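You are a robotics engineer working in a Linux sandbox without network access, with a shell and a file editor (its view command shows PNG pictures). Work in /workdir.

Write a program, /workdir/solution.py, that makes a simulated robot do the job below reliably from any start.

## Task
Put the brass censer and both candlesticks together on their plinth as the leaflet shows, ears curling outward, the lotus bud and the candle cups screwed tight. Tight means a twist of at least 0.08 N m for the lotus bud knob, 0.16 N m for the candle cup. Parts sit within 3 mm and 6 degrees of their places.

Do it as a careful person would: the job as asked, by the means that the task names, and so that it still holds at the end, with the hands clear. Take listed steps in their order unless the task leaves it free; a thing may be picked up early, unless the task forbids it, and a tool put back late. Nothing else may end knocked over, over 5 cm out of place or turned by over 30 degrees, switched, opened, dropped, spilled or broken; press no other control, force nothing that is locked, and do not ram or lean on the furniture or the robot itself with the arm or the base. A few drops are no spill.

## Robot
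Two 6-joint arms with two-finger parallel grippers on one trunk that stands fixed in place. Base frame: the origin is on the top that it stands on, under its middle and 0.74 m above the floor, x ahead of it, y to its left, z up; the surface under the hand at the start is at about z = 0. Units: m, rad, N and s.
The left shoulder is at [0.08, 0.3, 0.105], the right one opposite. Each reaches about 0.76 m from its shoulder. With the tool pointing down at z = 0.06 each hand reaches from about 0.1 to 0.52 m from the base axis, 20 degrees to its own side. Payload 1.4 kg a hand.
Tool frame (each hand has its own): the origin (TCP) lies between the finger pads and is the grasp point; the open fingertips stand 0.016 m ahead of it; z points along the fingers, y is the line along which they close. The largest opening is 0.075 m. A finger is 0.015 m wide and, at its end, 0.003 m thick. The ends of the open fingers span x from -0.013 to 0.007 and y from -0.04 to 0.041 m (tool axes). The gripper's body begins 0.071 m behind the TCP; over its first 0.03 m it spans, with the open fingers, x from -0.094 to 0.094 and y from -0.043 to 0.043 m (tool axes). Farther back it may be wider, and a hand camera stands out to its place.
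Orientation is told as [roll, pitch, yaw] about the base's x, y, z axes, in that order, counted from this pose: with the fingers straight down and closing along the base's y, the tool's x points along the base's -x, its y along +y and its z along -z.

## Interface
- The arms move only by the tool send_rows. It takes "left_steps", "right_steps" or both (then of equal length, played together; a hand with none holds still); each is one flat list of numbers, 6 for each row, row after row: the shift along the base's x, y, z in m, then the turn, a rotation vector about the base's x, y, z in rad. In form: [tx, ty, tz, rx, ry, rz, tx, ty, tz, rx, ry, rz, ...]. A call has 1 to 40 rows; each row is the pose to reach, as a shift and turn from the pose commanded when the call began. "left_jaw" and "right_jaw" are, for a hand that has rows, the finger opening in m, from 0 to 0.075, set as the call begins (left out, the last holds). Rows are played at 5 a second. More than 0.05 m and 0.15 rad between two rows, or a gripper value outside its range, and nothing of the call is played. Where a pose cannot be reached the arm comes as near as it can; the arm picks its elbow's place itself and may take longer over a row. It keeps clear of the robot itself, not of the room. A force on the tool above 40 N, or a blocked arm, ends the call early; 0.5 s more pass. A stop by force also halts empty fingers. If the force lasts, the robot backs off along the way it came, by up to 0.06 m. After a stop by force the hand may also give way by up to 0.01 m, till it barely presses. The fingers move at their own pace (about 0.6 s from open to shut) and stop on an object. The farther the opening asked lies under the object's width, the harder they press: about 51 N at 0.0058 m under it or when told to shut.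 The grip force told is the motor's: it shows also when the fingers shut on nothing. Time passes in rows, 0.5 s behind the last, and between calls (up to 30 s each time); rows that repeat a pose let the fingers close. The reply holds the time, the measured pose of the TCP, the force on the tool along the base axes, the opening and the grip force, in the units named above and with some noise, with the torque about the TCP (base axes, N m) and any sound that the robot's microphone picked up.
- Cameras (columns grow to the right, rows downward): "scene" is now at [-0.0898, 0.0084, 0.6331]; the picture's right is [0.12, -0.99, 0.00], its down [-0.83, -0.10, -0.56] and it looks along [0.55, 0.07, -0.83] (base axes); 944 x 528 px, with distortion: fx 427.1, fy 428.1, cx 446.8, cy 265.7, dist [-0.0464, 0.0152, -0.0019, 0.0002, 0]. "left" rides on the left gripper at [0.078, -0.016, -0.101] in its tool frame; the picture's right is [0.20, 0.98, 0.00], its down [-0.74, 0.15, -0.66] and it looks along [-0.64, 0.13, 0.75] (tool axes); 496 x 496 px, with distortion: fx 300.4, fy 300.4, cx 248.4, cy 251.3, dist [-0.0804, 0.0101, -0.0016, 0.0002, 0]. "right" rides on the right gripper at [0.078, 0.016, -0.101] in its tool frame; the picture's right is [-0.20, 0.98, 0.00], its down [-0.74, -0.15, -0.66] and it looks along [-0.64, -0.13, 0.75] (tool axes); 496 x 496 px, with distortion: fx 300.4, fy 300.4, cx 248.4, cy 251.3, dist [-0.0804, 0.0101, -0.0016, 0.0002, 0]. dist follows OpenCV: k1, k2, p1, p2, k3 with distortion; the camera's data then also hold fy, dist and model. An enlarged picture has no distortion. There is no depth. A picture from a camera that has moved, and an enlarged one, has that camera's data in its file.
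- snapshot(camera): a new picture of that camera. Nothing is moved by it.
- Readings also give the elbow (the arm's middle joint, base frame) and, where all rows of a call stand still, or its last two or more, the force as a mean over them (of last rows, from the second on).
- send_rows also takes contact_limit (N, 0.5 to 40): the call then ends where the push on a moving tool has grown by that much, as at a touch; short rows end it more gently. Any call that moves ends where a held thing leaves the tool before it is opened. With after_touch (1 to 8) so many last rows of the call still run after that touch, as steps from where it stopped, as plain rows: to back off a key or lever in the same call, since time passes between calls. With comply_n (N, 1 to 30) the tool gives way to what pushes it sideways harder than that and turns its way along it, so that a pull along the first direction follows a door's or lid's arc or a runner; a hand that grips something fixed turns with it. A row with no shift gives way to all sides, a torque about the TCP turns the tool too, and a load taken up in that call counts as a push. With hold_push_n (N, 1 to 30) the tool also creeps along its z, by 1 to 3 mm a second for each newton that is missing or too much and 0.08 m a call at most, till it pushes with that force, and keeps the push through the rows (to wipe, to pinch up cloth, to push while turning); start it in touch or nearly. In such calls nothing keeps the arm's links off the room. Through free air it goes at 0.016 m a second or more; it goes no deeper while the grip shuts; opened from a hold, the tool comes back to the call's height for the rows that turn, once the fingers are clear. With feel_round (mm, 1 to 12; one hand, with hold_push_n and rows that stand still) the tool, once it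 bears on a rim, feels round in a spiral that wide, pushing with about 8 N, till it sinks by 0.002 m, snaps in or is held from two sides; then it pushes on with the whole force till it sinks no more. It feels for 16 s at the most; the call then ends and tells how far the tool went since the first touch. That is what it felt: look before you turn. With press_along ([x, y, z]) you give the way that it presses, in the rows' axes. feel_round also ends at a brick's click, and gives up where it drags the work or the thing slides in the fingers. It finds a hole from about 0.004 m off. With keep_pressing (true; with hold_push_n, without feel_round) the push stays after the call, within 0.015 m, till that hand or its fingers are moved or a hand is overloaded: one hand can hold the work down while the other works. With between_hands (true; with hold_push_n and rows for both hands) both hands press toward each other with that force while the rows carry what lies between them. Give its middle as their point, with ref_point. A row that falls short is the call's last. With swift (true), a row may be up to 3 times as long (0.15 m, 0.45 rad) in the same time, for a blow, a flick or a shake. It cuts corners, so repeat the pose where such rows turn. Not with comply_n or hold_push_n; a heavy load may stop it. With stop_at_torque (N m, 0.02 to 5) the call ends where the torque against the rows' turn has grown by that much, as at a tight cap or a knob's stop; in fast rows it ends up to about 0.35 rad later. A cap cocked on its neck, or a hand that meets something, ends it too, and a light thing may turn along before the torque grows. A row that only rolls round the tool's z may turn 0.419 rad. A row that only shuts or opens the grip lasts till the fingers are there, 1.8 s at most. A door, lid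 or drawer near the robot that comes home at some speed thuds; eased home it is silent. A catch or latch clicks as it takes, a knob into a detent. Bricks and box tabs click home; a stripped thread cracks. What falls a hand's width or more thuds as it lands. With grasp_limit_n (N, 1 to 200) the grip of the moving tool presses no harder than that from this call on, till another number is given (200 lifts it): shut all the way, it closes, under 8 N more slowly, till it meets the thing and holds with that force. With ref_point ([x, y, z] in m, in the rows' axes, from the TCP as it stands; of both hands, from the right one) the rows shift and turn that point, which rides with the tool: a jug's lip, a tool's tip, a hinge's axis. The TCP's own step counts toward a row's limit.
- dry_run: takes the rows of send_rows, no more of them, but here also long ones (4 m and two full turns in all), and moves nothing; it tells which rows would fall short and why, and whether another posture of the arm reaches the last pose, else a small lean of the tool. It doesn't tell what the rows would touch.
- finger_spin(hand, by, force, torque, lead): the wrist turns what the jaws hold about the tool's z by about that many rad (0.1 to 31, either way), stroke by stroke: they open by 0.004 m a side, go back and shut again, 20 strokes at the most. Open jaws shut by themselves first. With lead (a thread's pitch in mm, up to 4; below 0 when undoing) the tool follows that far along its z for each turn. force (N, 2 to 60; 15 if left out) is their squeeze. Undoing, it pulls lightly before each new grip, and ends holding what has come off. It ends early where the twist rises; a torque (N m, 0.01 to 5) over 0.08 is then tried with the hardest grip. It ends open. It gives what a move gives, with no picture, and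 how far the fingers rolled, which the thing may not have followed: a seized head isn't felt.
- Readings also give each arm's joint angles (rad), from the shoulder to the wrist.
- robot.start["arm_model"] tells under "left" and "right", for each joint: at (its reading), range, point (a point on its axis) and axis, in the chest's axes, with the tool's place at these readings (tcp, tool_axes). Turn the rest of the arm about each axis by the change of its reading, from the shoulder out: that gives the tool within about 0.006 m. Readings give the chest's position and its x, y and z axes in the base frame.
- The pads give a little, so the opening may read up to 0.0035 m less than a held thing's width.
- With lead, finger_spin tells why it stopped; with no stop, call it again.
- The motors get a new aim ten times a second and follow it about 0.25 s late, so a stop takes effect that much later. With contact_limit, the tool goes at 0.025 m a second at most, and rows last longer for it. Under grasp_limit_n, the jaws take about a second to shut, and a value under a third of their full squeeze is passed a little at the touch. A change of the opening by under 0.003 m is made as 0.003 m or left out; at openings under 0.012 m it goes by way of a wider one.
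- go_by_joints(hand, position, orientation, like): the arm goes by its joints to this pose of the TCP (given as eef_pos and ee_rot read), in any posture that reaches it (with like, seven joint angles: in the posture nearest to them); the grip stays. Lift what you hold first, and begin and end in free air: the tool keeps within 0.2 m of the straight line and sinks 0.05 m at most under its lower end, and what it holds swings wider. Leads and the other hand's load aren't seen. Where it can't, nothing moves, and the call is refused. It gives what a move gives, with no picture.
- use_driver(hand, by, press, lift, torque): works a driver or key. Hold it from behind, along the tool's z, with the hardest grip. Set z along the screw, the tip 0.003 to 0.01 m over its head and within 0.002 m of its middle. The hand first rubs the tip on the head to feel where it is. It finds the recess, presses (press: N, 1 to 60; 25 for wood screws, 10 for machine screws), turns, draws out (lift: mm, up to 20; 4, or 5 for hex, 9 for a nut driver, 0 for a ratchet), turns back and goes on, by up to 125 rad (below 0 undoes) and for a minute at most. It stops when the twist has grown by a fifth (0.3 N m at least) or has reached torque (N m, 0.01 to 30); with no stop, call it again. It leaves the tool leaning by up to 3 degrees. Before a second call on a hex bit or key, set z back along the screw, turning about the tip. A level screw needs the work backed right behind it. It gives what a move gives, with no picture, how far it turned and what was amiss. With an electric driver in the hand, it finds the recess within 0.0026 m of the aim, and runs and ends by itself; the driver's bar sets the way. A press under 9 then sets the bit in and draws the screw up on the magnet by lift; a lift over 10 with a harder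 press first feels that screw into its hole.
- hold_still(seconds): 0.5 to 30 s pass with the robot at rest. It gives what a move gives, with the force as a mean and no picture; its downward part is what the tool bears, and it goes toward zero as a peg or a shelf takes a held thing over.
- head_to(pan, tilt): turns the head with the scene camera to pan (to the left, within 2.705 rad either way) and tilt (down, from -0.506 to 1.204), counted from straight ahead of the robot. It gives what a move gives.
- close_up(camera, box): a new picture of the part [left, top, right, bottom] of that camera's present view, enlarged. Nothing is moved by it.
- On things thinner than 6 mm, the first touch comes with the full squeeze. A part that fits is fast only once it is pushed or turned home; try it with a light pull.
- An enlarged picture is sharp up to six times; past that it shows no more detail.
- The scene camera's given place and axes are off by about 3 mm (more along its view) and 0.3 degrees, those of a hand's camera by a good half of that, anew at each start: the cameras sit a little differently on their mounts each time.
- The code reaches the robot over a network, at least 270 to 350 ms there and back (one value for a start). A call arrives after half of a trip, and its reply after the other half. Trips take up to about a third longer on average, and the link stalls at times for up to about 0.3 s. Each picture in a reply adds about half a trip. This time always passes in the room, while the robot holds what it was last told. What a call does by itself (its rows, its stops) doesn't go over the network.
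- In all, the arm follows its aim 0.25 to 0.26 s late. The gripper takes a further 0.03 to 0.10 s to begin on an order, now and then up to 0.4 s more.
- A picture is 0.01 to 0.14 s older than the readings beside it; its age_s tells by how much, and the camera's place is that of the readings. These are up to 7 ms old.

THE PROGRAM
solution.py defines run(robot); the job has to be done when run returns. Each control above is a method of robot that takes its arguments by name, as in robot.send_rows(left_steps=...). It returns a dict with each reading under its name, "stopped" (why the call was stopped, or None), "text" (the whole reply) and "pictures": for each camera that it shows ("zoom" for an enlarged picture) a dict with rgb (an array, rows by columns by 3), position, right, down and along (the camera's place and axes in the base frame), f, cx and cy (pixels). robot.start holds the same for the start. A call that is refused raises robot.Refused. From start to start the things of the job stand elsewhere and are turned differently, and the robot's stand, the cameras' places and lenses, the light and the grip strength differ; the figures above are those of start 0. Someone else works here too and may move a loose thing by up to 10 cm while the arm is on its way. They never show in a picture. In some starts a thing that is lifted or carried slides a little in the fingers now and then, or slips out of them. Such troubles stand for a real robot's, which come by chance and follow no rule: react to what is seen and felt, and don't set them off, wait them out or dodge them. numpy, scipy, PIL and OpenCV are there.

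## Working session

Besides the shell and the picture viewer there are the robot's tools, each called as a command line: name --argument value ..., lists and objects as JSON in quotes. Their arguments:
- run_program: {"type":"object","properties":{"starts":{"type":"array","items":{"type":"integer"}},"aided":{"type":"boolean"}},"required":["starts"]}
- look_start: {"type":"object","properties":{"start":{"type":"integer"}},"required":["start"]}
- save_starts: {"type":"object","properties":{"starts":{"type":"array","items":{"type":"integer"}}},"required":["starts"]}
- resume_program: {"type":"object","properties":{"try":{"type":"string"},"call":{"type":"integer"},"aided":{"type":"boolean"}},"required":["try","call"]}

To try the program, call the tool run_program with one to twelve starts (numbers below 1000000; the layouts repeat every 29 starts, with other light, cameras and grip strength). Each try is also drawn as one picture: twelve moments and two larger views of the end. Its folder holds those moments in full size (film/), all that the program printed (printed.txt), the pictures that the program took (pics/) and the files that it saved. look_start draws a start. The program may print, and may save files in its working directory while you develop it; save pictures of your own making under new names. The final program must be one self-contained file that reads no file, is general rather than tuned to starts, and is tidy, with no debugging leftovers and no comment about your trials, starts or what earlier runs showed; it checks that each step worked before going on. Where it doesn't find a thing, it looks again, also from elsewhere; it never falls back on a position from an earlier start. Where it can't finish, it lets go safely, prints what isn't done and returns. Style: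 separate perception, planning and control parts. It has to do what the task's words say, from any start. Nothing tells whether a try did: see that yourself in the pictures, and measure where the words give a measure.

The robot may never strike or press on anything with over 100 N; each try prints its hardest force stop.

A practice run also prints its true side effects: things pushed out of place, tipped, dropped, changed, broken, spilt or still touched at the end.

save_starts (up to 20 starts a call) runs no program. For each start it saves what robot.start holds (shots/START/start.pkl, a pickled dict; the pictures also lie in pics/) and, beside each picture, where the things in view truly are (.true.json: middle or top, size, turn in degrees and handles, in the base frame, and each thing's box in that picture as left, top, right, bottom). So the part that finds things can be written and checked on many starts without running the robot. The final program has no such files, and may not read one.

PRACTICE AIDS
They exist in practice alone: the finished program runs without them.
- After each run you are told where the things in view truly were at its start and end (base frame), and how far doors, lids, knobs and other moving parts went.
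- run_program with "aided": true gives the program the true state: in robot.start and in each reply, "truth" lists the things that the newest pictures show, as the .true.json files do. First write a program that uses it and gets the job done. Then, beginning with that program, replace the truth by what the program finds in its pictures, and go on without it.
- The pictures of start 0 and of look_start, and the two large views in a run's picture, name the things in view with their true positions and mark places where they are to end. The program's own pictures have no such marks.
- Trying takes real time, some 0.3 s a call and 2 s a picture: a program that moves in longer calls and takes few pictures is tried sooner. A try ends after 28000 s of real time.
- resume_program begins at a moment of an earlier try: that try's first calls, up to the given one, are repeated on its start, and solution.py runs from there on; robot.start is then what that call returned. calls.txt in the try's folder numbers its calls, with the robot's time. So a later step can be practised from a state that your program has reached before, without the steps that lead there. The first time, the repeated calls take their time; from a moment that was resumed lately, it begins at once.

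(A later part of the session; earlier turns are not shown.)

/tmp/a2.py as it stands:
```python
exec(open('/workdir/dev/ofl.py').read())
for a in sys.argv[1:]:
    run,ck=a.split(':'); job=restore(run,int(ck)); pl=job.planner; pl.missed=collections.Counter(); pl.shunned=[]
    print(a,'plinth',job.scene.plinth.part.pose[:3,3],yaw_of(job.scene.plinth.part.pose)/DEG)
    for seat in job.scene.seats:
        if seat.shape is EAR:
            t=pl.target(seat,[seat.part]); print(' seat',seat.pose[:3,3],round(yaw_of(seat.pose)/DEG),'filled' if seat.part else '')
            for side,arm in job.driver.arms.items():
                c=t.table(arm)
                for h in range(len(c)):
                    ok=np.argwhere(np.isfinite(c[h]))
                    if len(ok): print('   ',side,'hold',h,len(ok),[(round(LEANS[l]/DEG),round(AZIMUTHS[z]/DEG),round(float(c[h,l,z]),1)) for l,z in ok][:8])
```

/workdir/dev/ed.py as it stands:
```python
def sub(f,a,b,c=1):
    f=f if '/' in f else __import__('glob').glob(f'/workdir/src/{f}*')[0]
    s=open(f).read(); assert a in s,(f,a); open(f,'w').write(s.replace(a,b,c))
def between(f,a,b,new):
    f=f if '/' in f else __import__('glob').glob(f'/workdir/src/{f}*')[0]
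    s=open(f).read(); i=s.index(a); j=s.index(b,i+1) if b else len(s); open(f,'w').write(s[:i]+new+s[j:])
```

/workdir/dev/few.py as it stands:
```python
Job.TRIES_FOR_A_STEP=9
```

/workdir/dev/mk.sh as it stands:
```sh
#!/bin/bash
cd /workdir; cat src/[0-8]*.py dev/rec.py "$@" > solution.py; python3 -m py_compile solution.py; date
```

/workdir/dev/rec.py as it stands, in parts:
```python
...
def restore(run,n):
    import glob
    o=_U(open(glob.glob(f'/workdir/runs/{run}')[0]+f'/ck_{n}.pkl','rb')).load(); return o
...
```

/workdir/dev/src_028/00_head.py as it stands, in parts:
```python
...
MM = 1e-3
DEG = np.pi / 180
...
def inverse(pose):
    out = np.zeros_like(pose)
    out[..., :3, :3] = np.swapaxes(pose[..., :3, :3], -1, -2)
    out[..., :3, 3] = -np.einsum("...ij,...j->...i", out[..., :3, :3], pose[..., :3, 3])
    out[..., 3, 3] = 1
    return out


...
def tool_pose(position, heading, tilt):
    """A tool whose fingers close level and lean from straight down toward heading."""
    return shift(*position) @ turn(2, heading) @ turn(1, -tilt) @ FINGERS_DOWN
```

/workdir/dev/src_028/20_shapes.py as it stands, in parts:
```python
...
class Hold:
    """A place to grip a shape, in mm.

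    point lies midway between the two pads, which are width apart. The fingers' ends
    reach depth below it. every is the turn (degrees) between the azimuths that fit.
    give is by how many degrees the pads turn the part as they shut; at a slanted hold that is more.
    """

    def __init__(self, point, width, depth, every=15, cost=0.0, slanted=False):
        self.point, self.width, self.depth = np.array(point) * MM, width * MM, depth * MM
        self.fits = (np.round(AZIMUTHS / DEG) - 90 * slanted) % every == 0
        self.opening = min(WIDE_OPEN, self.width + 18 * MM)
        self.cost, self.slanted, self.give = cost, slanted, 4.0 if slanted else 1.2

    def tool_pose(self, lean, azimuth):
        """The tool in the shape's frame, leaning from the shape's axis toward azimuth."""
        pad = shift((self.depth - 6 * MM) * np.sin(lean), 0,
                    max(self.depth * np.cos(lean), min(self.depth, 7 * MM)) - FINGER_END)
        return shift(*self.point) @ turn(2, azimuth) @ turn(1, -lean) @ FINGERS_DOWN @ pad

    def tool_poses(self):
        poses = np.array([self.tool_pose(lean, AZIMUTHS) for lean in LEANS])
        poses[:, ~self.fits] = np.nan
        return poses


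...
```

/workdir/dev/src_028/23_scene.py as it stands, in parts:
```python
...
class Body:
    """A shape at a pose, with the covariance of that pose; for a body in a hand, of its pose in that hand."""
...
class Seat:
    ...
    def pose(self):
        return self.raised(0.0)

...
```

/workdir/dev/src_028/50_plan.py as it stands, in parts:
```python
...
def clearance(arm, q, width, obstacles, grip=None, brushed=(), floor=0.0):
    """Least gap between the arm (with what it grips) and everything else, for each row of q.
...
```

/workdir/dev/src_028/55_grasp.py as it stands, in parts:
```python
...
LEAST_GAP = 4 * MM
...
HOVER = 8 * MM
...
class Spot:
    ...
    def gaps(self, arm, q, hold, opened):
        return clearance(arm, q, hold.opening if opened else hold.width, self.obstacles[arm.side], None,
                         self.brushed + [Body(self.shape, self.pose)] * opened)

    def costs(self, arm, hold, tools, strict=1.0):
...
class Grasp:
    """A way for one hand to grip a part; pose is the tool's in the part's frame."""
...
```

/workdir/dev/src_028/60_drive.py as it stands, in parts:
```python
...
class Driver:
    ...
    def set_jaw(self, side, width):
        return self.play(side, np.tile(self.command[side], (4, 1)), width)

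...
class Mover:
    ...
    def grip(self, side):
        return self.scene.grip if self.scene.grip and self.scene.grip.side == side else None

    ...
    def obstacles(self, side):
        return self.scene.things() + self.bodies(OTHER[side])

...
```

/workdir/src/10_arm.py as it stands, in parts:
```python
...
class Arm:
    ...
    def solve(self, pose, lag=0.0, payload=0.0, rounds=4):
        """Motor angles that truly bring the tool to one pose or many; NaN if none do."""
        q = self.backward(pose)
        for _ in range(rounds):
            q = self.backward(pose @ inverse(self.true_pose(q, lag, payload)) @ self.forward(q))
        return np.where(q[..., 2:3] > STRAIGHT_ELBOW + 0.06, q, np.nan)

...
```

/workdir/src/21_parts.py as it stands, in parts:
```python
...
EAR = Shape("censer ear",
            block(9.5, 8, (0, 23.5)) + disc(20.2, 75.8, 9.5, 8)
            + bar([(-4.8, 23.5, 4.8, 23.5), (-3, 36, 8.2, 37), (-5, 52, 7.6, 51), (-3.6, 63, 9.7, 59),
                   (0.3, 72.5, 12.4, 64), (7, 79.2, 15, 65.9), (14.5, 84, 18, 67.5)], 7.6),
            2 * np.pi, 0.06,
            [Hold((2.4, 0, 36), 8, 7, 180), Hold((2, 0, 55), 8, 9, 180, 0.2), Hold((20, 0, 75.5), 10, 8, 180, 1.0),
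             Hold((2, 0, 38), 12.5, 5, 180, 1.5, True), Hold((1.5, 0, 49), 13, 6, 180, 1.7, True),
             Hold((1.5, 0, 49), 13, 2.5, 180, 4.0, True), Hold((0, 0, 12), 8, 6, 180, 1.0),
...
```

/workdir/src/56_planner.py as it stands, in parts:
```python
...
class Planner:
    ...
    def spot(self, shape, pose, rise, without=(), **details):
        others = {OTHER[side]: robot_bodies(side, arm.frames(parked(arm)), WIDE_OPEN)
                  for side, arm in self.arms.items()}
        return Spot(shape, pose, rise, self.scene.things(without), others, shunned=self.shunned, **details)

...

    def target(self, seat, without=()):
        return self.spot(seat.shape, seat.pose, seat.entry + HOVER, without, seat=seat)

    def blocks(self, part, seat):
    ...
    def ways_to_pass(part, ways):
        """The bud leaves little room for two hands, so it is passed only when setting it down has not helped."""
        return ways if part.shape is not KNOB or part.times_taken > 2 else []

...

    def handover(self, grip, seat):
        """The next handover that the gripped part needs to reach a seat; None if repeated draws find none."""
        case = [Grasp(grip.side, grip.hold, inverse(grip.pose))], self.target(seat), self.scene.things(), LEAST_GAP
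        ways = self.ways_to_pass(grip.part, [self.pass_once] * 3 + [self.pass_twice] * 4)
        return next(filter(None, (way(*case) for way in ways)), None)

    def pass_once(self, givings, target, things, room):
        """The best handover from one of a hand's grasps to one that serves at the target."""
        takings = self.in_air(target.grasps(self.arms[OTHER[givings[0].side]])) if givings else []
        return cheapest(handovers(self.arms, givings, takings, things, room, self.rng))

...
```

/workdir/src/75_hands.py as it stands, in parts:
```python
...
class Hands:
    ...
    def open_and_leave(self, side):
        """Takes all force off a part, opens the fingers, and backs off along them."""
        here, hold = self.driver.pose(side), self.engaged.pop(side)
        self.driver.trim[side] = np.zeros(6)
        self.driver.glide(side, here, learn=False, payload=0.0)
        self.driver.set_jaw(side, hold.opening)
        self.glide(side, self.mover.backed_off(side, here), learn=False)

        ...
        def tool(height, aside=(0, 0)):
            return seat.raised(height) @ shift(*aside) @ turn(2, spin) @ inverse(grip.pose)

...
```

```bash
cd /workdir && cat /tmp/id3_0.txt; cat > /tmp/e.py <<'EOF'
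exec(open('/workdir/dev/ed.py').read())
sub('20','''    give is by how many degrees the pads turn the part as they shut; at a slanted hold that is more.
''','''    give is by how many degrees the pads turn the part as they shut; at a slanted hold that is more.
    The fingers come in at opening, and leave at parting.
''')
sub('20','''        self.cost, self.slanted, self.give =''','''        self.parting = self.width + 11 * MM if slanted else self.opening
        self.cost, self.slanted, self.give =''')
sub('55','''        return clearance(arm, q, hold.opening if opened else hold.width, self.obstacles[arm.side], None,
                         self.brushed + [Body(self.shape, self.pose)] * opened)
''','''        width = hold.width if not opened else hold.parting if self.seat else hold.opening
        return clearance(arm, q, width, self.obstacles[arm.side], None, self.brushed + [Body(self.shape, self.pose)] * opened)
''')
sub('75','self.driver.set_jaw(side, hold.opening)','self.driver.set_jaw(side, hold.parting)')
sub('56','''    def target(self, seat, without=()):
        return self.spot(seat.shape, seat.pose, seat.entry + HOVER, without, seat=seat)
''','''    def target(self, seat, without=(), strict=1.0):
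        return self.spot(seat.shape, seat.pose, seat.entry + HOVER, without, seat=seat, strict=strict)
''')
between('56','    def handover(self','    def pass_once','''    def handover(self, grip, seat):
        """The next handover that the gripped part needs to reach a seat; None if repeated draws find none."""
        givings, things = [Grasp(grip.side, grip.hold, inverse(grip.pose))], self.scene.things()
        targets = self.target(seat), self.target(seat, strict=0.6)
        ways = self.ways_to_pass(grip.part, [self.pass_once] * 3 + [self.pass_twice] * 4)
        return next(filter(None, (way(givings, target, things, LEAST_GAP) for target in targets for way in ways)), None)

''')
EOF
python3 /tmp/e.py; python3 /tmp/a2.py 028_start54:549 028_start49:594 | grep -v "hold [0126]"; OMP_NUM_THREADS=1 python3 dev/plan_ck.py 028_start54:549 028_start49:540 028_start54 028_start49
```

```text
026_start15 90 new ('censer bowl', 0.79, 82, 2) old None
026_start38 78 new ('censer ear', 0.83, -78, 1) old ('censer ear', -78)
026_start5 79 new None old ('censer ear', -74)
026_start7 85 new None old ('lotus bud', -38)
026_start7 91 new ('censer ear', 0.81, -72, 2) old None
027_start18 71 new ('censer bowl', np.float64(0.77), 110, 2) old None
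027_start22 94 new ('drip pan', 0.85, -5, 3) old None
027_start25 76 new ('censer ear', 0.77, -59, 2) old None
027_start25 91 new ('censer ear', 0.82, -59, 1) old ('censer ear', 125)
027_start25 92 new ('censer ear', 0.8, -55, 1) old ('censer ear', 130)
027_start25 106 new ('censer ear', 0.77, -55, 2) old ('censer ear', 130)
027_start25 111 new ('censer ear', np.float64(0.73), -54, 2) old ('censer ear', 130)
027_start25 229 new ('censer ear', 0.82, -59, 1) old ('censer ear', 128)
027_start25 281 new ('censer ear', 0.74, -55, 2) old ('censer ear', 126)
027_start25 396 new ('censer ear', np.float64(0.8), -57, 4) old None
027_start25 728 new ('censer ear', np.float64(0.71), -53, 5) old ('censer ear', 126)
242 226
028_start54:549 plinth [ 0.2508 -0.2104  0.    ] 87.25929774564104
 seat [ 0.2534 -0.1568  0.095 ] 86 filled
    left hold 3 1 [(-30, 90, 4.7)]
    left hold 4 1 [(52, 270, 5.5)]
    left hold 5 1 [(52, 270, 8.0)]
    right hold 3 6 [(-52, 90, 5.0), (-45, 90, 3.0), (-38, 90, 3.0), (60, 270, 3.0), (68, 270, 2.5), (75, 270, 5.0)]
    right hold 4 8 [(-52, 90, 5.2), (-45, 90, 3.1), (-38, 90, 3.2), (45, 270, 4.2), (52, 270, 3.1), (60, 270, 3.1), (68, 270, 3.3), (75, 270, 5.9)]
    right hold 5 9 [(-52, 90, 7.5), (-45, 90, 5.3), (-38, 90, 5.5), (38, 270, 5.9), (45, 270, 5.5), (52, 270, 5.4), (60, 270, 5.7), (68, 270, 6.0)]
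 seat [ 0.2463 -0.2615  0.095 ] -94 
    right hold 5 2 [(38, 90, 6.1), (45, 90, 5.7)]
028_start49:594 plinth [0.2867 0.2609 0.    ] 88.18092764370805
 seat [0.2876 0.3161 0.095 ] 88 
    left hold 4 1 [(45, 270, 4.1)]
    left hold 5 2 [(38, 270, 5.8), (45, 270, 5.4)]
 seat [0.2848 0.2111 0.095 ] -92 
    left hold 3 3 [(60, 90, 3.2), (68, 90, 2.4), (75, 90, 2.9)]
    left hold 4 4 [(52, 90, 3.1), (60, 90, 3.0), (68, 90, 3.2), (75, 90, 3.4)]
    left hold 5 6 [(38, 90, 5.8), (45, 90, 5.4), (52, 90, 5.4), (60, 90, 5.6), (68, 90, 5.9), (75, 90, 6.1)]
028_start54:549 ear:r8/1>l135h6/12>r45h4/8 cup:r38/1[r120][r75] cup:r38/3[r105][r75] 10sTraceback (most recent call last):
  File "/workdir/dev/plan_ck.py", line 38, in <module>
    t0=time.time(); job=restore(a.split(':')[0],int(a.split(':')[1])) if ':' in a else survey_ck(a)
                        ~~~~~~~^^^^^^^^^^^^^^^^^^^^^^^^^^^^^^^^^^^^^^
  File "<string>", line 23, in restore
FileNotFoundError: [Errno 2] No such file or directory: '/workdir/runs/028_start49/ck_540.pkl'
```

```bash
cd /workdir && grep -n "def clearance" -A32 src/50_plan.py; grep -n "def gaps_between" -A24 src/50_plan.py;  grep -n "def hand_movers" -A16 src/50_plan.py; cat > /tmp/a4.py <<'EOF'
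exec(open('/workdir/dev/ofl.py').read())
job=restore('028_start54',549); pl=job.planner; pl.missed=collections.Counter(); pl.shunned=[]
seat=[s for s in job.scene.seats if s.shape is EAR][1]; t=pl.target(seat,[seat.part]); arm=job.driver.arms['right']
for h in (3,4,5):
  for lean in (30,37.5,45):
    hold=EAR.holds[h]; tool=seat.pose@hold.tool_pose(lean*DEG,90*DEG); q=arm.solve(tool[None])
    for w in (hold.width,hold.parting,hold.opening):
        G=[(round(float(clearance(arm,q,w,[b])[0])*1000,1),b.shape.name) for b in t.obstacles['right']+t.brushed]
        print(h,lean,w,sorted(G)[:2],round(float(clearance(arm,q,w,[],None,[Body(EAR,seat.pose)])[0])*1000,1))
EOF
python3 /tmp/a4.py
```

```text
39:def clearance(arm, q, width, obstacles, grip=None, brushed=(), floor=0.0):
40-    """Least gap between the arm (with what it grips) and everything else, for each row of q.
41-
42-    The fingertips may come near brushed bodies. The hand has to stay above floor. Gaps to the
43-    shoulders and upper arms count for less, as the robot keeps a margin there.
44-    """
45-    frames = arm.frames(q, arm.true_links)
46-    tips, hand = hand_movers(arm.side, frames[6], width)
47-    load = [(frames[6] @ grip.pose, grip.part.shape.clusters[0], 0.0)] if grip else []
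48-    limbs = [(frames[joint], cluster, -4 * MM) for joint in (1, 2, 3) for cluster in LIMBS[joint].clusters]
49-    stout = [body for body in obstacles if body.shape in LIMBS[:2]]
50-    to_stout = np.minimum(gaps_between(tips + hand + load, stout + [Body(LIMBS[j], frames[j]) for j in (0, 1)]),
51-                          gaps_between(tips + hand, [MOUNTS_BODY]))
52-    gaps = np.min([gaps_between(tips + hand + load + limbs, [POST_BODY] + [b for b in obstacles if b not in stout]),
53-                   to_stout * abs(to_stout) / FAR, gaps_between(limbs, stout)], 0)
54-    if brushed:
55-        gaps = np.minimum(gaps, gaps_between(hand, brushed))
56-    for movers, level in ((tips + hand + load, floor), (limbs, 0.0)):
57-        for poses, (middle, radius, points), allowance in movers:
58-            low = np.flatnonzero(apply(poses, middle)[:, 2] - radius - level < gaps)
59-            heights = poses[low, 2, :3] @ points.T + poses[low, 2, 3:] - level
60-            gaps[low] = np.minimum(gaps[low], heights.min(1, initial=1) + allowance)
61-    return gaps
62-
63-
64-class Router:
65-    """Finds a way for one arm through joint space that keeps clear of obstacles.
66-
67-    If both ends have the hand above floor, it stays there all the way.
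68-    """
69-
70-    GAPS = np.array([22, 22, 20, 18, 16, 14, 12, 10, 8, 7]) * MM
71-
10:def gaps_between(movers, bodies):
11-    """Least distance from moving groups of points to bodies, for each of n cases; FAR at most.
12-
13-    A mover is (n poses, cluster, allowance). A body's pose is one pose, or one for each case.
14-    """
15-    middles = np.array([apply(poses, cluster[0]) for poses, cluster, _ in movers])
16-    radii = np.array([cluster[1] for _, cluster, _ in movers])[:, None]
17-    gaps = np.full(middles.shape[1], FAR)
18-    for body in bodies:
19-        back = inverse(body.pose)
20-        local = np.einsum("...ij,...j->...i", back[..., :3, :3], middles) + back[..., :3, 3]
21-        near = norm(local - np.clip(local, body.shape.low, body.shape.high)) - radii < gaps
22-        for index in np.flatnonzero(near.any(1)):
23-            poses, (_, _, points), allowance = movers[index]
24-            cases = np.flatnonzero(near[index] & (gaps > 0))
25-            relative = (back if back.ndim == 2 else back[cases]) @ poses[cases]
26-            gaps[cases] = np.minimum(gaps[cases], body.shape.distance(apply(relative, points)).min(1) + allowance)
27-    return gaps
28-
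29-
30-def hand_movers(side, tools, width):
31-    """The fingertips, and the rest of the hand, as movers. A narrow slot between the fingers counts as solid."""
32-    fingers = [(tools @ shift(y=sign * width / 2), FINGERS[sign].clusters) for sign in (-1, 1)]
33-    slot = [(tools, FINGERS[1].clusters)] * int(width < 15 * MM)
34-    return ([(poses, clusters[0], 2.5 * MM) for poses, clusters in fingers],
30:def hand_movers(side, tools, width):
31-    """The fingertips, and the rest of the hand, as movers. A narrow slot between the fingers counts as solid."""
32-    fingers = [(tools @ shift(y=sign * width / 2), FINGERS[sign].clusters) for sign in (-1, 1)]
33-    slot = [(tools, FINGERS[1].clusters)] * int(width < 15 * MM)
34-    return ([(poses, clusters[0], 2.5 * MM) for poses, clusters in fingers],
35-            [(poses, cluster, MM) for poses, clusters in fingers + slot for cluster in clusters[1:]]
36-            + [(tools, cluster, -MM) for cluster in PALMS[side].clusters])
37-
38-
39-def clearance(arm, q, width, obstacles, grip=None, brushed=(), floor=0.0):
40-    """Least gap between the arm (with what it grips) and everything else, for each row of q.
41-
42-    The fingertips may come near brushed bodies. The hand has to stay above floor. Gaps to the
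43-    shoulders and upper arms count for less, as the robot keeps a margin there.
44-    """
45-    frames = arm.frames(q, arm.true_links)
46-    tips, hand = hand_movers(arm.side, frames[6], width)
3 30 0.0125 [(11.1, 'lotus bud'), (12.7, 'censer lid')] -2.7
3 30 0.0235 [(7.7, 'censer lid'), (9.9, 'censer bowl')] -2.7
3 30 0.030500000000000003 [(3.7, 'censer lid'), (6.6, 'censer bowl')] -2.7
3 37.5 0.0125 [(12.6, 'censer lid'), (14.3, 'censer bowl')] -1.5
3 37.5 0.0235 [(7.7, 'censer lid'), (9.9, 'censer bowl')] -1.5
3 37.5 0.030500000000000003 [(4.3, 'censer lid'), (6.6, 'censer bowl')] -1.5
3 45 0.0125 [(3.0, 'candle cup'), (3.0, 'candle cup')] -0.2
3 45 0.0235 [(3.0, 'candle cup'), (3.0, 'candle cup')] -0.2
3 45 0.030500000000000003 [(3.0, 'candle cup'), (3.0, 'candle cup')] -0.2
4 30 0.013000000000000001 [(14.0, 'censer lid'), (17.2, 'censer bowl')] 1.0
4 30 0.024 [(9.2, 'censer lid'), (11.7, 'censer bowl')] -0.2
4 30 0.031000000000000003 [(6.0, 'censer lid'), (9.1, 'censer bowl')] 0.5
4 37.5 0.013000000000000001 [(13.8, 'censer lid'), (17.2, 'censer bowl')] 2.2
4 37.5 0.024 [(8.9, 'censer lid'), (11.7, 'censer bowl')] 2.2
4 37.5 0.031000000000000003 [(5.6, 'censer lid'), (9.1, 'censer bowl')] 2.2
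4 45 0.013000000000000001 [(7.8, 'candle cup'), (7.8, 'candle cup')] 2.8
4 45 0.024 [(7.8, 'candle cup'), (7.8, 'candle cup')] 2.8
4 45 0.031000000000000003 [(5.6, 'censer lid'), (7.8, 'candle cup')] 2.8
5 30 0.013000000000000001 [(15.3, 'censer lid'), (17.4, 'censer bowl')] 2.8
5 30 0.024 [(10.5, 'censer lid'), (11.9, 'censer bowl')] 2.8
5 30 0.031000000000000003 [(7.2, 'censer lid'), (10.1, 'censer bowl')] 3.2
5 37.5 0.013000000000000001 [(15.8, 'censer lid'), (17.4, 'censer bowl')] 5.0
5 37.5 0.024 [(10.8, 'censer lid'), (11.9, 'censer bowl')] 5.0
5 37.5 0.031000000000000003 [(7.2, 'censer lid'), (10.1, 'censer bowl')] 5.0
5 45 0.013000000000000001 [(12.0, 'candle cup'), (12.0, 'candle cup')] 6.6
5 45 0.024 [(9.3, 'censer lid'), (11.9, 'censer bowl')] 6.6
5 45 0.031000000000000003 [(6.6, 'censer lid'), (8.3, 'censer bowl')] 6.6
```

```bash
cd /workdir && cat > /tmp/a4.py <<'EOF'
exec(open('/workdir/dev/ofl.py').read())
for a,k,side,az in (('028_start54:549',1,'right',90),('028_start49:594',0,'left',270)):
  run,ck=a.split(':'); job=restore(run,int(ck)); pl=job.planner; pl.missed=collections.Counter(); pl.shunned=[]
  seat=[s for s in job.scene.seats if s.shape is EAR][k]; t=pl.target(seat,[seat.part]); arm=job.driver.arms[side]
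  for z in (45,49,52,55):
   row=[]
   for depth in (4,5,6):
    for lean in (30,37.5,45):
      hold=Hold((1.5,0,z),13,depth,180,1.7,True); tool=seat.pose@hold.tool_pose(lean*DEG,az*DEG); q=arm.solve(tool[None])
      w=hold.parting
      row.append(f"d{depth} l{lean:.0f}: {float(clearance(arm,q,w,t.obstacles[side]+t.brushed)[0])*1000:.0f}/{float(clearance(arm,q,w,[],None,[Body(EAR,seat.pose)])[0])*1000:.1f}")
   print(z,' '.join(row))
EOF
python3 /tmp/a4.py; grep -hE "HANDOVER|shut " runs/02[5-8]_*/log.txt | awk '/HANDOVER/{h=$5; w=1; next} w&&/shut/{print h, ($4>0.004?"ok":"miss"); w=0}' | sort | uniq -c
```

```text
45 d4 l30: 9/-1.5 d4 l38: 9/2.2 d4 l45: 7/3.5 d5 l30: 9/-1.5 d5 l38: 9/1.0 d5 l45: 7/2.2 d6 l30: 8/-2.7 d6 l38: 8/-0.2 d6 l45: 6/2.2
49 d4 l30: 10/2.2 d4 l38: 10/2.8 d4 l45: 9/5.5 d5 l30: 10/1.0 d5 l38: 9/2.8 d5 l45: 9/4.5 d6 l30: 9/-0.2 d6 l38: 9/2.2 d6 l45: 8/2.8
52 d4 l30: 11/3.8 d4 l38: 11/5.5 d4 l45: 9/7.3 d5 l30: 11/2.8 d5 l38: 11/4.5 d5 l45: 10/6.6 d6 l30: 10/2.2 d6 l38: 10/3.8 d6 l45: 9/5.0
55 d4 l30: 12/6.6 d4 l38: 12/7.7 d4 l45: 12/9.0 d5 l30: 12/5.5 d5 l38: 12/6.6 d5 l45: 11/8.1 d6 l30: 12/4.5 d6 l38: 11/5.5 d6 l45: 11/7.3
45 d4 l30: 9/-0.2 d4 l38: 9/2.2 d4 l45: 9/3.8 d5 l30: 9/-1.5 d5 l38: 9/1.0 d5 l45: 9/3.5 d6 l30: 9/-2.7 d6 l38: 9/-0.2 d6 l45: 9/3.5
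49 d4 l30: 11/2.2 d4 l38: 11/3.8 d4 l45: 10/6.6 d5 l30: 10/1.0 d5 l38: 10/2.8 d5 l45: 9/5.5 d6 l30: 10/1.0 d6 l38: 9/2.2 d6 l45: 9/4.5
52 d4 l30: 12/4.5 d4 l38: 12/6.3 d4 l45: 12/9.0 d5 l30: 12/3.8 d5 l38: 11/5.5 d5 l45: 11/7.3 d6 l30: 11/2.8 d6 l38: 11/4.5 d6 l45: 11/6.6
55 d4 l30: 13/6.6 d4 l38: 13/9.0 d4 l45: 13/10.8 d5 l30: 12/5.5 d5 l38: 13/7.7 d5 l45: 12/9.0 d6 l30: 12/4.5 d6 l38: 12/6.6 d6 l45: 12/8.1
      2 0 miss
     21 0 ok
     10 1 ok
      6 2 ok
      2 3 ok
      1 4 ok
     37 5 miss
      2 5 ok
     15 6 ok
```

```bash
cd /workdir && cat > /tmp/e.py <<'EOF'
exec(open('/workdir/dev/ed.py').read())
sub('21','Hold((1.5, 0, 49), 13, 6, 180, 1.7, True)','Hold((1.6, 0, 53), 13, 6, 180, 1.7, True)')
EOF
python3 /tmp/e.py; (OMP_NUM_THREADS=1 python3 dev/plan_ck.py 028_start54 028_start49 027_start20 027_start25 > /tmp/p1.txt 2>&1 &); OMP_NUM_THREADS=1 python3 dev/plan_ck.py 025_start11 026_start14 026_start40 025_start19 028_start48; sleep 20; cat /tmp/p1.txt
```

```text
025_start11 bud:r82/2R bud:l52/1[r120][r75] ear:r45/1>l135h6/7>r45h4/5 cup:l45/1[r135][r75] cup:r30/4[r105][r75] 27s
026_start14 bud:r38/2R bud:r38/2[l105][l75] ear:r8/1>l135h6/7>r75h3/4(8s) cup:l30/1[l135][l75] cup:l38/3[l105][l75] 27s
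026_start40 bud:r82/2R bud:l52/2[r120][r75] ear:r23/1>l112h6/7>r45h4/5 stem:r0/0>l128h1/7>r23h0/4 cup:l45/1[r135][r75] cup:r23/4[r105][r75] 31s
025_start19 stand? bud:r68/1[r135][r75] cup:l45/1[l135][l75] cup:r38/1[r105][r75] 17s
028_start48 bowl? bud:r68/1[r135][r75] cup:l45/1[l105][r75] cup:r38/1[r105][r75] 17s
028_start54 bud:r68/3R bud:r52/2[r105][r75] ear:r30/0>l135h6/7>r45h4/5 cup:r38/1[l120][r75] cup:r38/3[r105][r75] 23s
028_start49 bud:r75/5[l105][l75] ear:l38/0>r135h6/8>l45h4/4 cup:r52/1[l120][l75] cup? 20s
027_start20 bud:r75/5[l105][l75] ear:l38/0>r120h6/7>l45h4/4(6s) cup:r52/1[l120][l75] cup:l30/1[l105][l75] 22s
027_start25 bud:r68/3R bud:r52/2[r105][r75] ear:r0/1>l105h6/7>r45h4/5 ear:r15/1>l120h6/5>r15h0/3(8s) cup:r38/1[r120][r75] cup:r38/3[r105][r75] 29s
```

```bash
cd /workdir && dev/mk.sh dev/few.py && python3 -c "import solution" && cp -r src dev/src_030 && wc -l solution.py && df -h /workdir | tail -1
```

```text
3499 solution.py
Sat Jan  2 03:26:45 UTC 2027
/dev/vda        252G   15G   67G  18% /
```

run_program --starts '[83,78,69,72,77,71,55,91,68,60]' --aided true

```text
start 83: the program ran to its end; ended at 1283 s after 725 calls; force stops 0; side effects: none; picture: runs/030_start83/film.png
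truly, at the start (base frame, m): altar plinth middle [0.251, -0.209, 0.013], turned -93.0 degrees; censer stand middle [0.4, -0.167, 0.028], turned -46.0 degrees; censer bowl middle [0.348, 0.059, 0.038], turned -87.0 degrees; censer ear middle [0.201, -0.476, 0.048], turned -58.0 degrees; censer ear middle [0.239, -0.452, 0.048], turned -58.0 degrees; censer lid middle [0.21, -0.712, 0.022], turned -88.0 degrees; candlestick foot middle [0.348, 0.201, 0.074], turned -100.0 degrees; fluted stem middle [0.125, 0.049, 0.025], turned 161.0 degrees; drip pan middle [0.472, 0.079, 0.008], turned 171.0 degrees; plain neck middle [0.352, 0.313, 0.019], turned 129.0 degrees; candlestick foot middle [0.444, -0.34, 0.074], turned -93.0 degrees; fluted stem middle [0.431, -0.514, 0.025], turned -71.0 degrees; drip pan middle [0.478, -0.637, 0.008], turned -43.0 degrees; plain neck middle [0.55, -0.488, 0.019], turned 69.0 degrees; lotus bud knob middle [0.058, -0.466, 0.013], turned -141.0 degrees; candle cup middle [0.441, -0.071, 0.017], turned -80.0 degrees
truly, at the end (base frame, m): altar plinth middle [0.251, -0.209, 0.013], turned -93.0 degrees; censer stand middle [0.251, -0.209, 0.048], turned -94.0 degrees; censer bowl middle [0.251, -0.208, 0.103], turned -96.0 degrees; censer ear middle [0.258, -0.142, 0.139], turned 84.0 degrees; censer ear middle [0.264, 0.064, 0.005], turned -68.0 degrees; censer lid middle [0.252, -0.208, 0.155], turned -162.0 degrees; candlestick foot middle [0.257, -0.076, 0.094], turned -133.0 degrees; fluted stem middle [0.125, 0.049, 0.025], turned 161.0 degrees; drip pan middle [0.472, 0.079, 0.008], turned 171.0 degrees; plain neck middle [0.352, 0.313, 0.019], turned 129.0 degrees; candlestick foot middle [0.244, -0.34, 0.094], turned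 -80.0 degrees; fluted stem middle [0.431, -0.514, 0.025], turned -71.0 degrees; drip pan middle [0.478, -0.637, 0.008], turned -43.0 degrees; plain neck middle [0.55, -0.488, 0.019], turned 69.0 degrees; lotus bud knob middle [0.252, -0.208, 0.188], turned 47.0 degrees; candle cup middle [0.441, -0.071, 0.017], turned -80.0 degrees
Stopped: the fingers have not shut on the censer ear. Not done: censer ear not in place, fluted stem not in place, fluted stem not in place, drip pan not in place, drip pan not in place, plain neck not in place, plain neck not in place, candle cup not in place, candle cup not in place.

start 78: the program ran to its end; ended at 1415 s after 827 calls; force stops 0; side effects: none; picture: runs/030_start78/film.png
truly, at the start (base frame, m): altar plinth middle [0.288, 0.262, 0.013], turned -92.0 degrees; censer stand middle [0.463, 0.332, 0.028], turned -77.0 degrees; censer bowl middle [0.313, 0.539, 0.038], turned 107.0 degrees; censer ear middle [0.264, -0.007, 0.048], turned -74.0 degrees; censer ear middle [0.307, 0.005, 0.048], turned -74.0 degrees; censer lid middle [0.103, -0.079, 0.022], turned 145.0 degrees; candlestick foot middle [0.503, 0.568, 0.074], turned 34.0 degrees; fluted stem middle [0.107, 0.563, 0.025], turned -121.0 degrees; drip pan middle [0.35, 0.743, 0.008], turned -33.0 degrees; plain neck middle [0.038, 0.544, 0.019], turned -34.0 degrees; candlestick foot middle [0.127, 0.115, 0.074], turned -18.0 degrees; fluted stem middle [0.276, -0.269, 0.025], turned -63.0 degrees; drip pan middle [0.501, -0.055, 0.008], turned 180.0 degrees; plain neck middle [0.429, 0.199, 0.019], turned 13.0 degrees; lotus bud knob middle [0.174, 0.046, 0.013], turned -7.0 degrees; candle cup middle [0.099, 0.471, 0.017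], turned 94.0 degrees
truly, at the end (base frame, m): altar plinth middle [0.288, 0.262, 0.013], turned -92.0 degrees; censer stand middle [0.287, 0.261, 0.048], turned -93.0 degrees; censer bowl middle [0.287, 0.261, 0.103], turned 85.0 degrees; censer ear middle [0.153, -0.047, 0.005], turned 143.0 degrees; censer ear middle [0.282, 0.195, 0.139], turned -95.0 degrees; censer lid middle [0.288, 0.261, 0.155], turned -138.0 degrees; candlestick foot middle [0.282, 0.13, 0.094], turned 160.0 degrees; fluted stem middle [0.276, -0.269, 0.025], turned -63.0 degrees; drip pan middle [0.501, -0.055, 0.008], turned 180.0 degrees; plain neck middle [0.429, 0.199, 0.019], turned 13.0 degrees; lotus bud knob middle [0.288, 0.261, 0.188], turned 149.0 degrees; candle cup middle [0.564, -0.172, 0.017], turned 92.0 degrees
Stopped: the fingers have not shut on the censer ear. Not done: censer ear not in place, fluted stem not in place, fluted stem not in place, drip pan not in place, drip pan not in place, plain neck not in place, plain neck not in place, candle cup not in place, candle cup not in place.

start 69: the program ran to its end; ended at 2089 s after 1161 calls; force stops 0; side effects: none; picture: runs/030_start69/film.png
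truly, at the start (base frame, m): altar plinth middle [0.251, -0.205, 0.013], turned -95.0 degrees; censer stand middle [0.413, -0.254, 0.028], turned -64.0 degrees; censer bowl middle [0.26, 0.062, 0.038], turned 19.0 degrees; censer ear middle [0.113, -0.456, 0.048], turned -104.0 degrees; censer ear middle [0.156, -0.467, 0.048], turned -104.0 degrees; censer lid middle [0.107, -0.17, 0.022], turned -166.0 degrees; candlestick foot middle [0.393, -0.134, 0.074], turned -107.0 degrees; fluted stem middle [0.259, 0.304, 0.025], turned 153.0 degrees; drip pan middle [0.405, 0.048, 0.008], turned 15.0 degrees; plain neck middle [0.188, 0.246, 0.019], turned 19.0 degrees; candlestick foot middle [0.416, -0.357, 0.074], turned 171.0 degrees; fluted stem middle [0.193, -0.591, 0.025], turned -115.0 degrees; drip pan middle [0.349, -0.584, 0.008], turned 167.0 degrees; plain neck middle [0.008, -0.519, 0.019], turned -132.0 degrees; candle cup middle [0.356, 0.316, 0.017], turned -25.0 degrees; candle cup middle [0.291, -0.43, 0.017], turned 170.0 degrees
truly, at the end (base frame, m): altar plinth middle [0.251, -0.205, 0.013], turned -95.0 degrees; censer stand middle [0.25, -0.205, 0.048], turned -95.0 degrees; censer bowl middle [0.249, -0.205, 0.103], turned -96.0 degrees; censer ear middle [0.255, -0.139, 0.139], turned 84.0 degrees; censer ear middle [0.242, -0.271, 0.139], turned -96.0 degrees; censer lid middle [0.249, -0.205, 0.155], turned 166.0 degrees; candlestick foot middle [0.262, -0.074, 0.094], turned -152.0 degrees; fluted stem middle [0.263, -0.074, 0.081], turned -14.0 degrees; drip pan middle [0.263, -0.074, 0.114], turned -92.0 degrees; plain neck middle [0.263, -0.074, 0.141], turned -59.0 degrees; candlestick foot middle [0.238, -0.337, 0.094],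 turned 87.0 degrees; fluted stem middle [0.238, -0.336, 0.081], turned -106.0 degrees; drip pan middle [0.239, -0.336, 0.114], turned 141.0 degrees; plain neck middle [0.239, -0.336, 0.141], turned -67.0 degrees; lotus bud knob middle [0.249, -0.205, 0.188], turned 46.0 degrees; candle cup middle [0.262, -0.075, 0.177], turned -147.0 degrees
The censer and both candlesticks are assembled on the plinth.

start 72: the program ran to its end; ended at 2330 s after 1349 calls; force stops 0; side effects: none; picture: runs/030_start72/film.png
truly, at the start (base frame, m): altar plinth middle [0.148, 0.143, 0.013], turned 7.0 degrees; censer stand middle [0.322, -0.013, 0.028], turned -5.0 degrees; censer bowl middle [0.177, 0.429, 0.038], turned -132.0 degrees; censer ear middle [0.13, -0.183, 0.048], turned -70.0 degrees; censer ear middle [0.172, -0.168, 0.048], turned -70.0 degrees; censer lid middle [0.051, -0.157, 0.022], turned -175.0 degrees; candlestick foot middle [0.507, 0.389, 0.074], turned 43.0 degrees; fluted stem middle [0.484, 0.513, 0.025], turned 100.0 degrees; drip pan middle [0.353, 0.396, 0.008], turned 85.0 degrees; plain neck middle [0.399, 0.482, 0.019], turned 76.0 degrees; candlestick foot middle [0.173, -0.045, 0.074], turned 54.0 degrees; fluted stem middle [0.244, -0.268, 0.025], turned -1.0 degrees; drip pan middle [0.337, -0.137, 0.008], turned -116.0 degrees; plain neck middle [0.357, -0.361, 0.019], turned 164.0 degrees; lotus bud knob middle [0.388, -0.237, 0.013], turned 55.0 degrees; candle cup middle [0.386, 0.538, 0.017], turned -141.0 degrees
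truly, at the end (base frame, m): altar plinth middle [0.148, 0.144, 0.013], turned 7.0 degrees; censer stand middle [0.147, 0.144, 0.048], turned 6.0 degrees; censer bowl middle [0.147, 0.144, 0.103], turned -175.0 degrees; censer ear middle [0.081, 0.138, 0.139], turned -175.0 degrees; censer ear middle [0.213, 0.15, 0.139], turned 5.0 degrees; censer lid middle [0.146, 0.144, 0.155], turned 74.0 degrees; candlestick foot middle [0.278, 0.16, 0.094], turned 63.0 degrees; fluted stem middle [0.016, 0.129, 0.081], turned -72.0 degrees; drip pan middle [0.277, 0.161, 0.114], turned -30.0 degrees; plain neck middle [0.016, 0.129, 0.141], turned -127.0 degrees; candlestick foot middle [0.016, 0.129, 0.094], turned 122.0 degrees; fluted stem middle [0.278, 0.161, 0.081], turned -87.0 degrees; drip pan middle [0.016, 0.129, 0.114], turned 161.0 degrees; plain neck middle [0.278, 0.161, 0.141], turned -176.0 degrees; lotus bud knob middle [0.146, 0.144, 0.188], turned 32.0 degrees; candle cup middle [0.278, 0.16, 0.177], turned 90.0 degrees
The censer and both candlesticks are assembled on the plinth.

start 77: the program ran to its end; ended at 2062 s after 1107 calls; force stops 0; side effects: none; picture: runs/030_start77/film.png
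truly, at the start (base frame, m): altar plinth middle [0.287, -0.131, 0.013], turned -90.0 degrees; censer stand middle [0.103, -0.168, 0.028], turned -37.0 degrees; censer bowl middle [0.217, 0.195, 0.038], turned -156.0 degrees; censer ear middle [0.26, -0.397, 0.048], turned -79.0 degrees; censer ear middle [0.304, -0.389, 0.048], turned -79.0 degrees; censer lid middle [0.342, -0.505, 0.022], turned 92.0 degrees; candlestick foot middle [0.556, 0.125, 0.074], turned 20.0 degrees; fluted stem middle [0.215, 0.317, 0.025], turned -97.0 degrees; drip pan middle [0.435, -0.035, 0.008], turned -74.0 degrees; plain neck middle [0.596, 0.24, 0.019], turned 18.0 degrees; candlestick foot middle [0.388, -0.221, 0.074], turned 88.0 degrees; drip pan middle [0.4, -0.405, 0.008], turned -98.0 degrees; plain neck middle [0.314, -0.59, 0.019], turned 62.0 degrees; lotus bud knob middle [0.153, -0.566, 0.012], turned -158.0 degrees; candle cup middle [0.346, 0.182, 0.017], turned -91.0 degrees; candle cup middle [0.482, -0.435, 0.017], turned 13.0 degrees
truly, at the end (base frame, m): altar plinth middle [0.287, -0.131, 0.013], turned -90.0 degrees; censer stand middle [0.287, -0.13, 0.048], turned -91.0 degrees; censer bowl middle [0.286, -0.131, 0.103], turned 87.0 degrees; censer ear middle [0.29, -0.064, 0.139], turned 87.0 degrees; censer ear middle [0.283, -0.197, 0.139], turned -93.0 degrees; censer lid middle [0.286, -0.131, 0.155], turned -10.0 degrees; candlestick foot middle [0.288, 0.001, 0.094], turned -75.0 degrees; fluted stem middle [0.285, -0.263, 0.081], turned 121.0 degrees; drip pan middle [0.288, 0.001, 0.114], turned -153.0 degrees; plain neck middle [0.288, 0.001, 0.141], turned -107.0 degrees; candlestick foot middle [0.285, -0.263, 0.094], turned -23.0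 degrees; fluted stem middle [0.288, 0.0, 0.081], turned -3.0 degrees; drip pan middle [0.285, -0.263, 0.114], turned -165.0 degrees; plain neck middle [0.285, -0.263, 0.141], turned 9.0 degrees; lotus bud knob middle [0.286, -0.131, 0.188], turned 107.0 degrees; candle cup middle [0.288, 0.001, 0.177], turned -167.0 degrees
The censer and both candlesticks are assembled on the plinth.

start 71: the program ran to its end; ended at 2239 s after 1229 calls; force stops 0; side effects: none; picture: runs/030_start71/film.png
truly, at the start (base frame, m): altar plinth middle [0.3, -0.053, 0.013], turned 76.0 degrees; censer stand middle [0.465, -0.11, 0.028], turned 23.0 degrees; censer bowl middle [0.218, 0.271, 0.038], turned -8.0 degrees; censer ear middle [0.252, -0.297, 0.048], turned -91.0 degrees; censer ear middle [0.297, -0.298, 0.048], turned -91.0 degrees; censer lid middle [0.573, -0.348, 0.022], turned 28.0 degrees; candlestick foot middle [0.612, 0.319, 0.074], turned -20.0 degrees; drip pan middle [0.415, 0.256, 0.008], turned 55.0 degrees; plain neck middle [0.325, 0.244, 0.019], turned 117.0 degrees; candlestick foot middle [0.369, -0.292, 0.074], turned 91.0 degrees; drip pan middle [0.46, -0.241, 0.008], turned -95.0 degrees; plain neck middle [0.109, -0.172, 0.019], turned -44.0 degrees; lotus bud knob middle [0.166, -0.303, 0.012], turned -122.0 degrees; candle cup middle [0.41, 0.382, 0.017], turned -29.0 degrees; candle cup middle [0.134, -0.524, 0.017], turned 40.0 degrees; ear block middle [0.275, -0.287, 0.013], turned -91.0 degrees
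truly, at the end (base frame, m): altar plinth middle [0.3, -0.053, 0.013], turned 76.0 degrees; censer stand middle [0.299, -0.054, 0.048], turned 76.0 degrees; censer bowl middle [0.298, -0.054, 0.103], turned -105.0 degrees; censer ear middle [0.281, -0.118, 0.139], turned -105.0 degrees; censer ear middle [0.316, 0.01, 0.139], turned 75.0 degrees; censer lid middle [0.298, -0.055, 0.155], turned -30.0 degrees; candlestick foot middle [0.331, 0.076, 0.094], turned 65.0 degrees; fluted stem middle [0.331, 0.076, 0.081], turned 89.0 degrees; drip pan middle [0.332, 0.076, 0.114], turned 3.0 degrees; plain neck middle [0.332, 0.076, 0.141], turned 66.0 degrees; candlestick foot middle [0.267, -0.181, 0.094], turned 41.0 degrees; fluted stem middle [0.267, -0.181, 0.081], turned 121.0 degrees; drip pan middle [0.267, -0.181, 0.114], turned -129.0 degrees; plain neck middle [0.267, -0.181, 0.141], turned -112.0 degrees; lotus bud knob middle [0.298, -0.055, 0.188], turned 141.0 degrees; candle cup middle [0.331, 0.076, 0.177], turned -51.0 degrees
The censer and both candlesticks are assembled on the plinth.

start 55: the program ran to its end; ended at 2128 s after 1140 calls; force stops 0; side effects: none; picture: runs/030_start55/film.png
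truly, at the start (base frame, m): altar plinth middle [0.287, 0.274, 0.013], turned -89.0 degrees; censer stand middle [0.411, 0.247, 0.028], turned 176.0 degrees; censer bowl middle [0.594, 0.639, 0.038], turned 130.0 degrees; censer ear middle [0.234, 0.035, 0.048], turned -104.0 degrees; censer ear middle [0.278, 0.024, 0.048], turned -104.0 degrees; censer lid middle [0.026, 0.134, 0.022], turned -173.0 degrees; candlestick foot middle [0.154, 0.563, 0.074], turned -69.0 degrees; fluted stem middle [0.449, 0.573, 0.025], turned -77.0 degrees; drip pan middle [0.418, 0.386, 0.008], turned -133.0 degrees; plain neck middle [0.206, 0.749, 0.019], turned 50.0 degrees; candlestick foot middle [0.415, 0.145, 0.074], turned -177.0 degrees; fluted stem middle [0.313, -0.134, 0.025], turned -98.0 degrees; drip pan middle [0.362, 0.008, 0.008], turned -85.0 degrees; plain neck middle [0.32, -0.186, 0.019], turned 8.0 degrees; lotus bud knob middle [0.486, 0.157, 0.012], turned 23.0 degrees; candle cup middle [0.256, -0.058, 0.017], turned 50.0 degrees
truly, at the end (base frame, m): altar plinth middle [0.287, 0.274, 0.013], turned -89.0 degrees; censer stand middle [0.286, 0.274, 0.048], turned 90.0 degrees; censer bowl middle [0.286, 0.274, 0.103], turned 88.0 degrees; censer ear middle [0.289, 0.34, 0.139], turned 88.0 degrees; censer ear middle [0.283, 0.207, 0.139], turned -92.0 degrees; censer lid middle [0.286, 0.273, 0.155], turned 39.0 degrees; candlestick foot middle [0.289, 0.143, 0.094], turned -49.0 degrees; fluted stem middle [0.289, 0.143, 0.081], turned 124.0 degrees; drip pan middle [0.284, 0.406, 0.114], turned 92.0 degrees; plain neck middle [0.284, 0.405, 0.141], turned -81.0 degrees; candlestick foot middle [0.284, 0.406, 0.094], turned 167.0 degrees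; fluted stem middle [0.284, 0.406, 0.081], turned -112.0 degrees; drip pan middle [0.289, 0.143, 0.114], turned -138.0 degrees; plain neck middle [0.289, 0.143, 0.141], turned 0.0 degrees; lotus bud knob middle [0.286, 0.273, 0.188], turned 94.0 degrees; candle cup middle [0.284, 0.406, 0.177], turned 180.0 degrees
The censer and both candlesticks are assembled on the plinth.

start 91: the program ran to its end; ended at 2237 s after 1231 calls; force stops 0; side effects: none; picture: runs/030_start91/film.png
truly, at the start (base frame, m): altar plinth middle [0.31, 0.167, 0.013], turned -88.0 degrees; censer stand middle [0.419, 0.175, 0.028], turned -92.0 degrees; censer bowl middle [0.471, 0.605, 0.038], turned 2.0 degrees; censer ear middle [0.246, -0.132, 0.048], turned -100.0 degrees; censer ear middle [0.29, -0.14, 0.048], turned -100.0 degrees; censer lid middle [0.401, -0.083, 0.022], turned -82.0 degrees; candlestick foot middle [0.417, 0.413, 0.074], turned 11.0 degrees; fluted stem middle [0.105, 0.624, 0.025], turned 57.0 degrees; drip pan middle [0.221, 0.446, 0.008], turned -137.0 degrees; plain neck middle [0.261, 0.582, 0.019], turned 97.0 degrees; candlestick foot middle [0.431, 0.061, 0.074], turned -2.0 degrees; fluted stem middle [0.083, -0.085, 0.025], turned -57.0 degrees; drip pan middle [0.3, -0.235, 0.008], turned -105.0 degrees; plain neck middle [0.513, -0.157, 0.019], turned -44.0 degrees; lotus bud knob middle [0.205, -0.339, 0.013], turned -65.0 degrees; candle cup middle [0.2, 0.568, 0.017], turned 109.0 degrees
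truly, at the end (base frame, m): altar plinth middle [0.31, 0.167, 0.013], turned -88.0 degrees; censer stand middle [0.31, 0.166, 0.048], turned -89.0 degrees; censer bowl middle [0.31, 0.166, 0.103], turned -92.0 degrees; censer ear middle [0.308, 0.1, 0.139], turned -92.0 degrees; censer ear middle [0.313, 0.233, 0.139], turned 88.0 degrees; censer lid middle [0.309, 0.166, 0.155], turned 162.0 degrees; candlestick foot middle [0.306, 0.299, 0.094], turned -76.0 degrees; fluted stem middle [0.313, 0.036, 0.081], turned 180.0 degrees; drip pan middle [0.313, 0.036, 0.114], turned -13.0 degrees; plain neck middle [0.306, 0.3, 0.141], turned -21.0 degrees; candlestick foot middle [0.313, 0.035, 0.094], turned -118.0 degrees; fluted stem middle [0.306, 0.3, 0.081], turned -10.0 degrees; drip pan middle [0.305, 0.3, 0.114], turned -103.0 degrees; plain neck middle [0.313, 0.035, 0.141], turned -99.0 degrees; lotus bud knob middle [0.309, 0.166, 0.188], turned 34.0 degrees; candle cup middle [0.306, 0.299, 0.177], turned -8.0 degrees
The censer and both candlesticks are assembled on the plinth.

start 68: the program ran to its end; ended at 2256 s after 1204 calls; force stops 0; side effects: none; picture: runs/030_start68/film.png
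truly, at the start (base frame, m): altar plinth middle [0.26, 0.081, 0.013], turned -87.0 degrees; censer stand middle [0.44, 0.09, 0.028], turned 180.0 degrees; censer bowl middle [0.449, 0.582, 0.038], turned -62.0 degrees; censer ear middle [0.275, -0.218, 0.048], turned -127.0 degrees; censer ear middle [0.311, -0.246, 0.048], turned -127.0 degrees; censer lid middle [0.149, -0.23, 0.022], turned -70.0 degrees; candlestick foot middle [0.402, 0.227, 0.074], turned 50.0 degrees; fluted stem middle [0.268, 0.388, 0.025], turned -138.0 degrees; drip pan middle [0.55, 0.346, 0.008], turned 58.0 degrees; plain neck middle [0.348, 0.482, 0.019], turned -8.0 degrees; candlestick foot middle [0.38, 0.009, 0.074], turned -175.0 degrees; fluted stem middle [0.32, -0.367, 0.025], turned -66.0 degrees; drip pan middle [0.394, -0.106, 0.008], turned 105.0 degrees; plain neck middle [0.398, -0.388, 0.019], turned -40.0 degrees; lotus bud knob middle [0.115, -0.109, 0.013], turned -26.0 degrees; candle cup middle [0.398, 0.422, 0.017], turned 58.0 degrees
truly, at the end (base frame, m): altar plinth middle [0.26, 0.081, 0.013], turned -87.0 degrees; censer stand middle [0.259, 0.081, 0.048], turned 93.0 degrees; censer bowl middle [0.259, 0.081, 0.103], turned -90.0 degrees; censer ear middle [0.26, 0.014, 0.139], turned -90.0 degrees; censer ear middle [0.259, 0.147, 0.139], turned 90.0 degrees; censer lid middle [0.26, 0.082, 0.155], turned -132.0 degrees; candlestick foot middle [0.254, 0.212, 0.094], turned -44.0 degrees; fluted stem middle [0.254, 0.212, 0.081], turned 21.0 degrees; drip pan middle [0.254, 0.212, 0.114], turned -98.0 degrees; plain neck middle [0.254, 0.213, 0.141], turned 180.0 degrees; candlestick foot middle [0.269, -0.051, 0.094], turned -53.0 degrees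; fluted stem middle [0.268, -0.05, 0.081], turned -63.0 degrees; drip pan middle [0.268, -0.05, 0.114], turned 32.0 degrees; plain neck middle [0.268, -0.05, 0.141], turned -53.0 degrees; lotus bud knob middle [0.26, 0.082, 0.188], turned 14.0 degrees; candle cup middle [0.254, 0.212, 0.177], turned -67.0 degrees
The censer and both candlesticks are assembled on the plinth.

start 60: the program ran to its end; ended at 2400 s after 1522 calls; force stops 0; side effects: none; picture: runs/030_start60/film.png
truly, at the start (base frame, m): altar plinth middle [0.321, 0.36, 0.013], turned 7.0 degrees; censer stand middle [0.318, 0.138, 0.028], turned 127.0 degrees; censer bowl middle [0.294, 0.562, 0.038], turned -7.0 degrees; censer ear middle [0.166, 0.056, 0.048], turned -92.0 degrees; censer ear middle [0.211, 0.054, 0.048], turned -92.0 degrees; censer lid middle [0.197, -0.166, 0.022], turned 82.0 degrees; candlestick foot middle [0.459, 0.669, 0.074], turned 95.0 degrees; fluted stem middle [0.139, 0.638, 0.025], turned 72.0 degrees; drip pan middle [0.511, 0.563, 0.008], turned -171.0 degrees; plain neck middle [0.125, 0.468, 0.019], turned -67.0 degrees; candlestick foot middle [0.462, 0.129, 0.074], turned -99.0 degrees; fluted stem middle [0.159, 0.134, 0.025], turned -6.0 degrees; drip pan middle [0.593, -0.068, 0.008], turned -56.0 degrees; plain neck middle [0.339, -0.08, 0.019], turned 103.0 degrees; lotus bud knob middle [0.426, 0.058, 0.013], turned -92.0 degrees; candle cup middle [0.203, 0.778, 0.017], turned 53.0 degrees
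truly, at the end (base frame, m): altar plinth middle [0.321, 0.36, 0.013], turned 7.0 degrees; censer stand middle [0.321, 0.36, 0.048], turned -175.0 degrees; censer bowl middle [0.322, 0.36, 0.103], turned 3.0 degrees; censer ear middle [0.388, 0.364, 0.139], turned 3.0 degrees; censer ear middle [0.255, 0.356, 0.139], turned -177.0 degrees; censer lid middle [0.321, 0.361, 0.155], turned 66.0 degrees; candlestick foot middle [0.452, 0.374, 0.094], turned 71.0 degrees; fluted stem middle [0.452, 0.374, 0.081], turned -132.0 degrees; drip pan middle [0.209, -0.063, 0.008], turned -132.0 degrees; plain neck middle [0.125, 0.468, 0.019], turned -67.0 degrees; candlestick foot middle [0.19, 0.346, 0.094], turned -48.0 degrees; fluted stem middle [0.19, 0.346, 0.081], turned 33.0 degrees; drip pan middle [0.593, -0.068, 0.008], turned -56.0 degrees; plain neck middle [0.339, -0.08, 0.019], turned 103.0 degrees; lotus bud knob middle [0.321, 0.361, 0.188], turned 119.0 degrees; candle cup middle [0.203, 0.778, 0.017], turned 53.0 degrees
Stopped: the drip pan does not go into its seat. Not done: drip pan not in place, drip pan not in place, plain neck not in place, plain neck not in place, candle cup not in place, candle cup not in place.
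```

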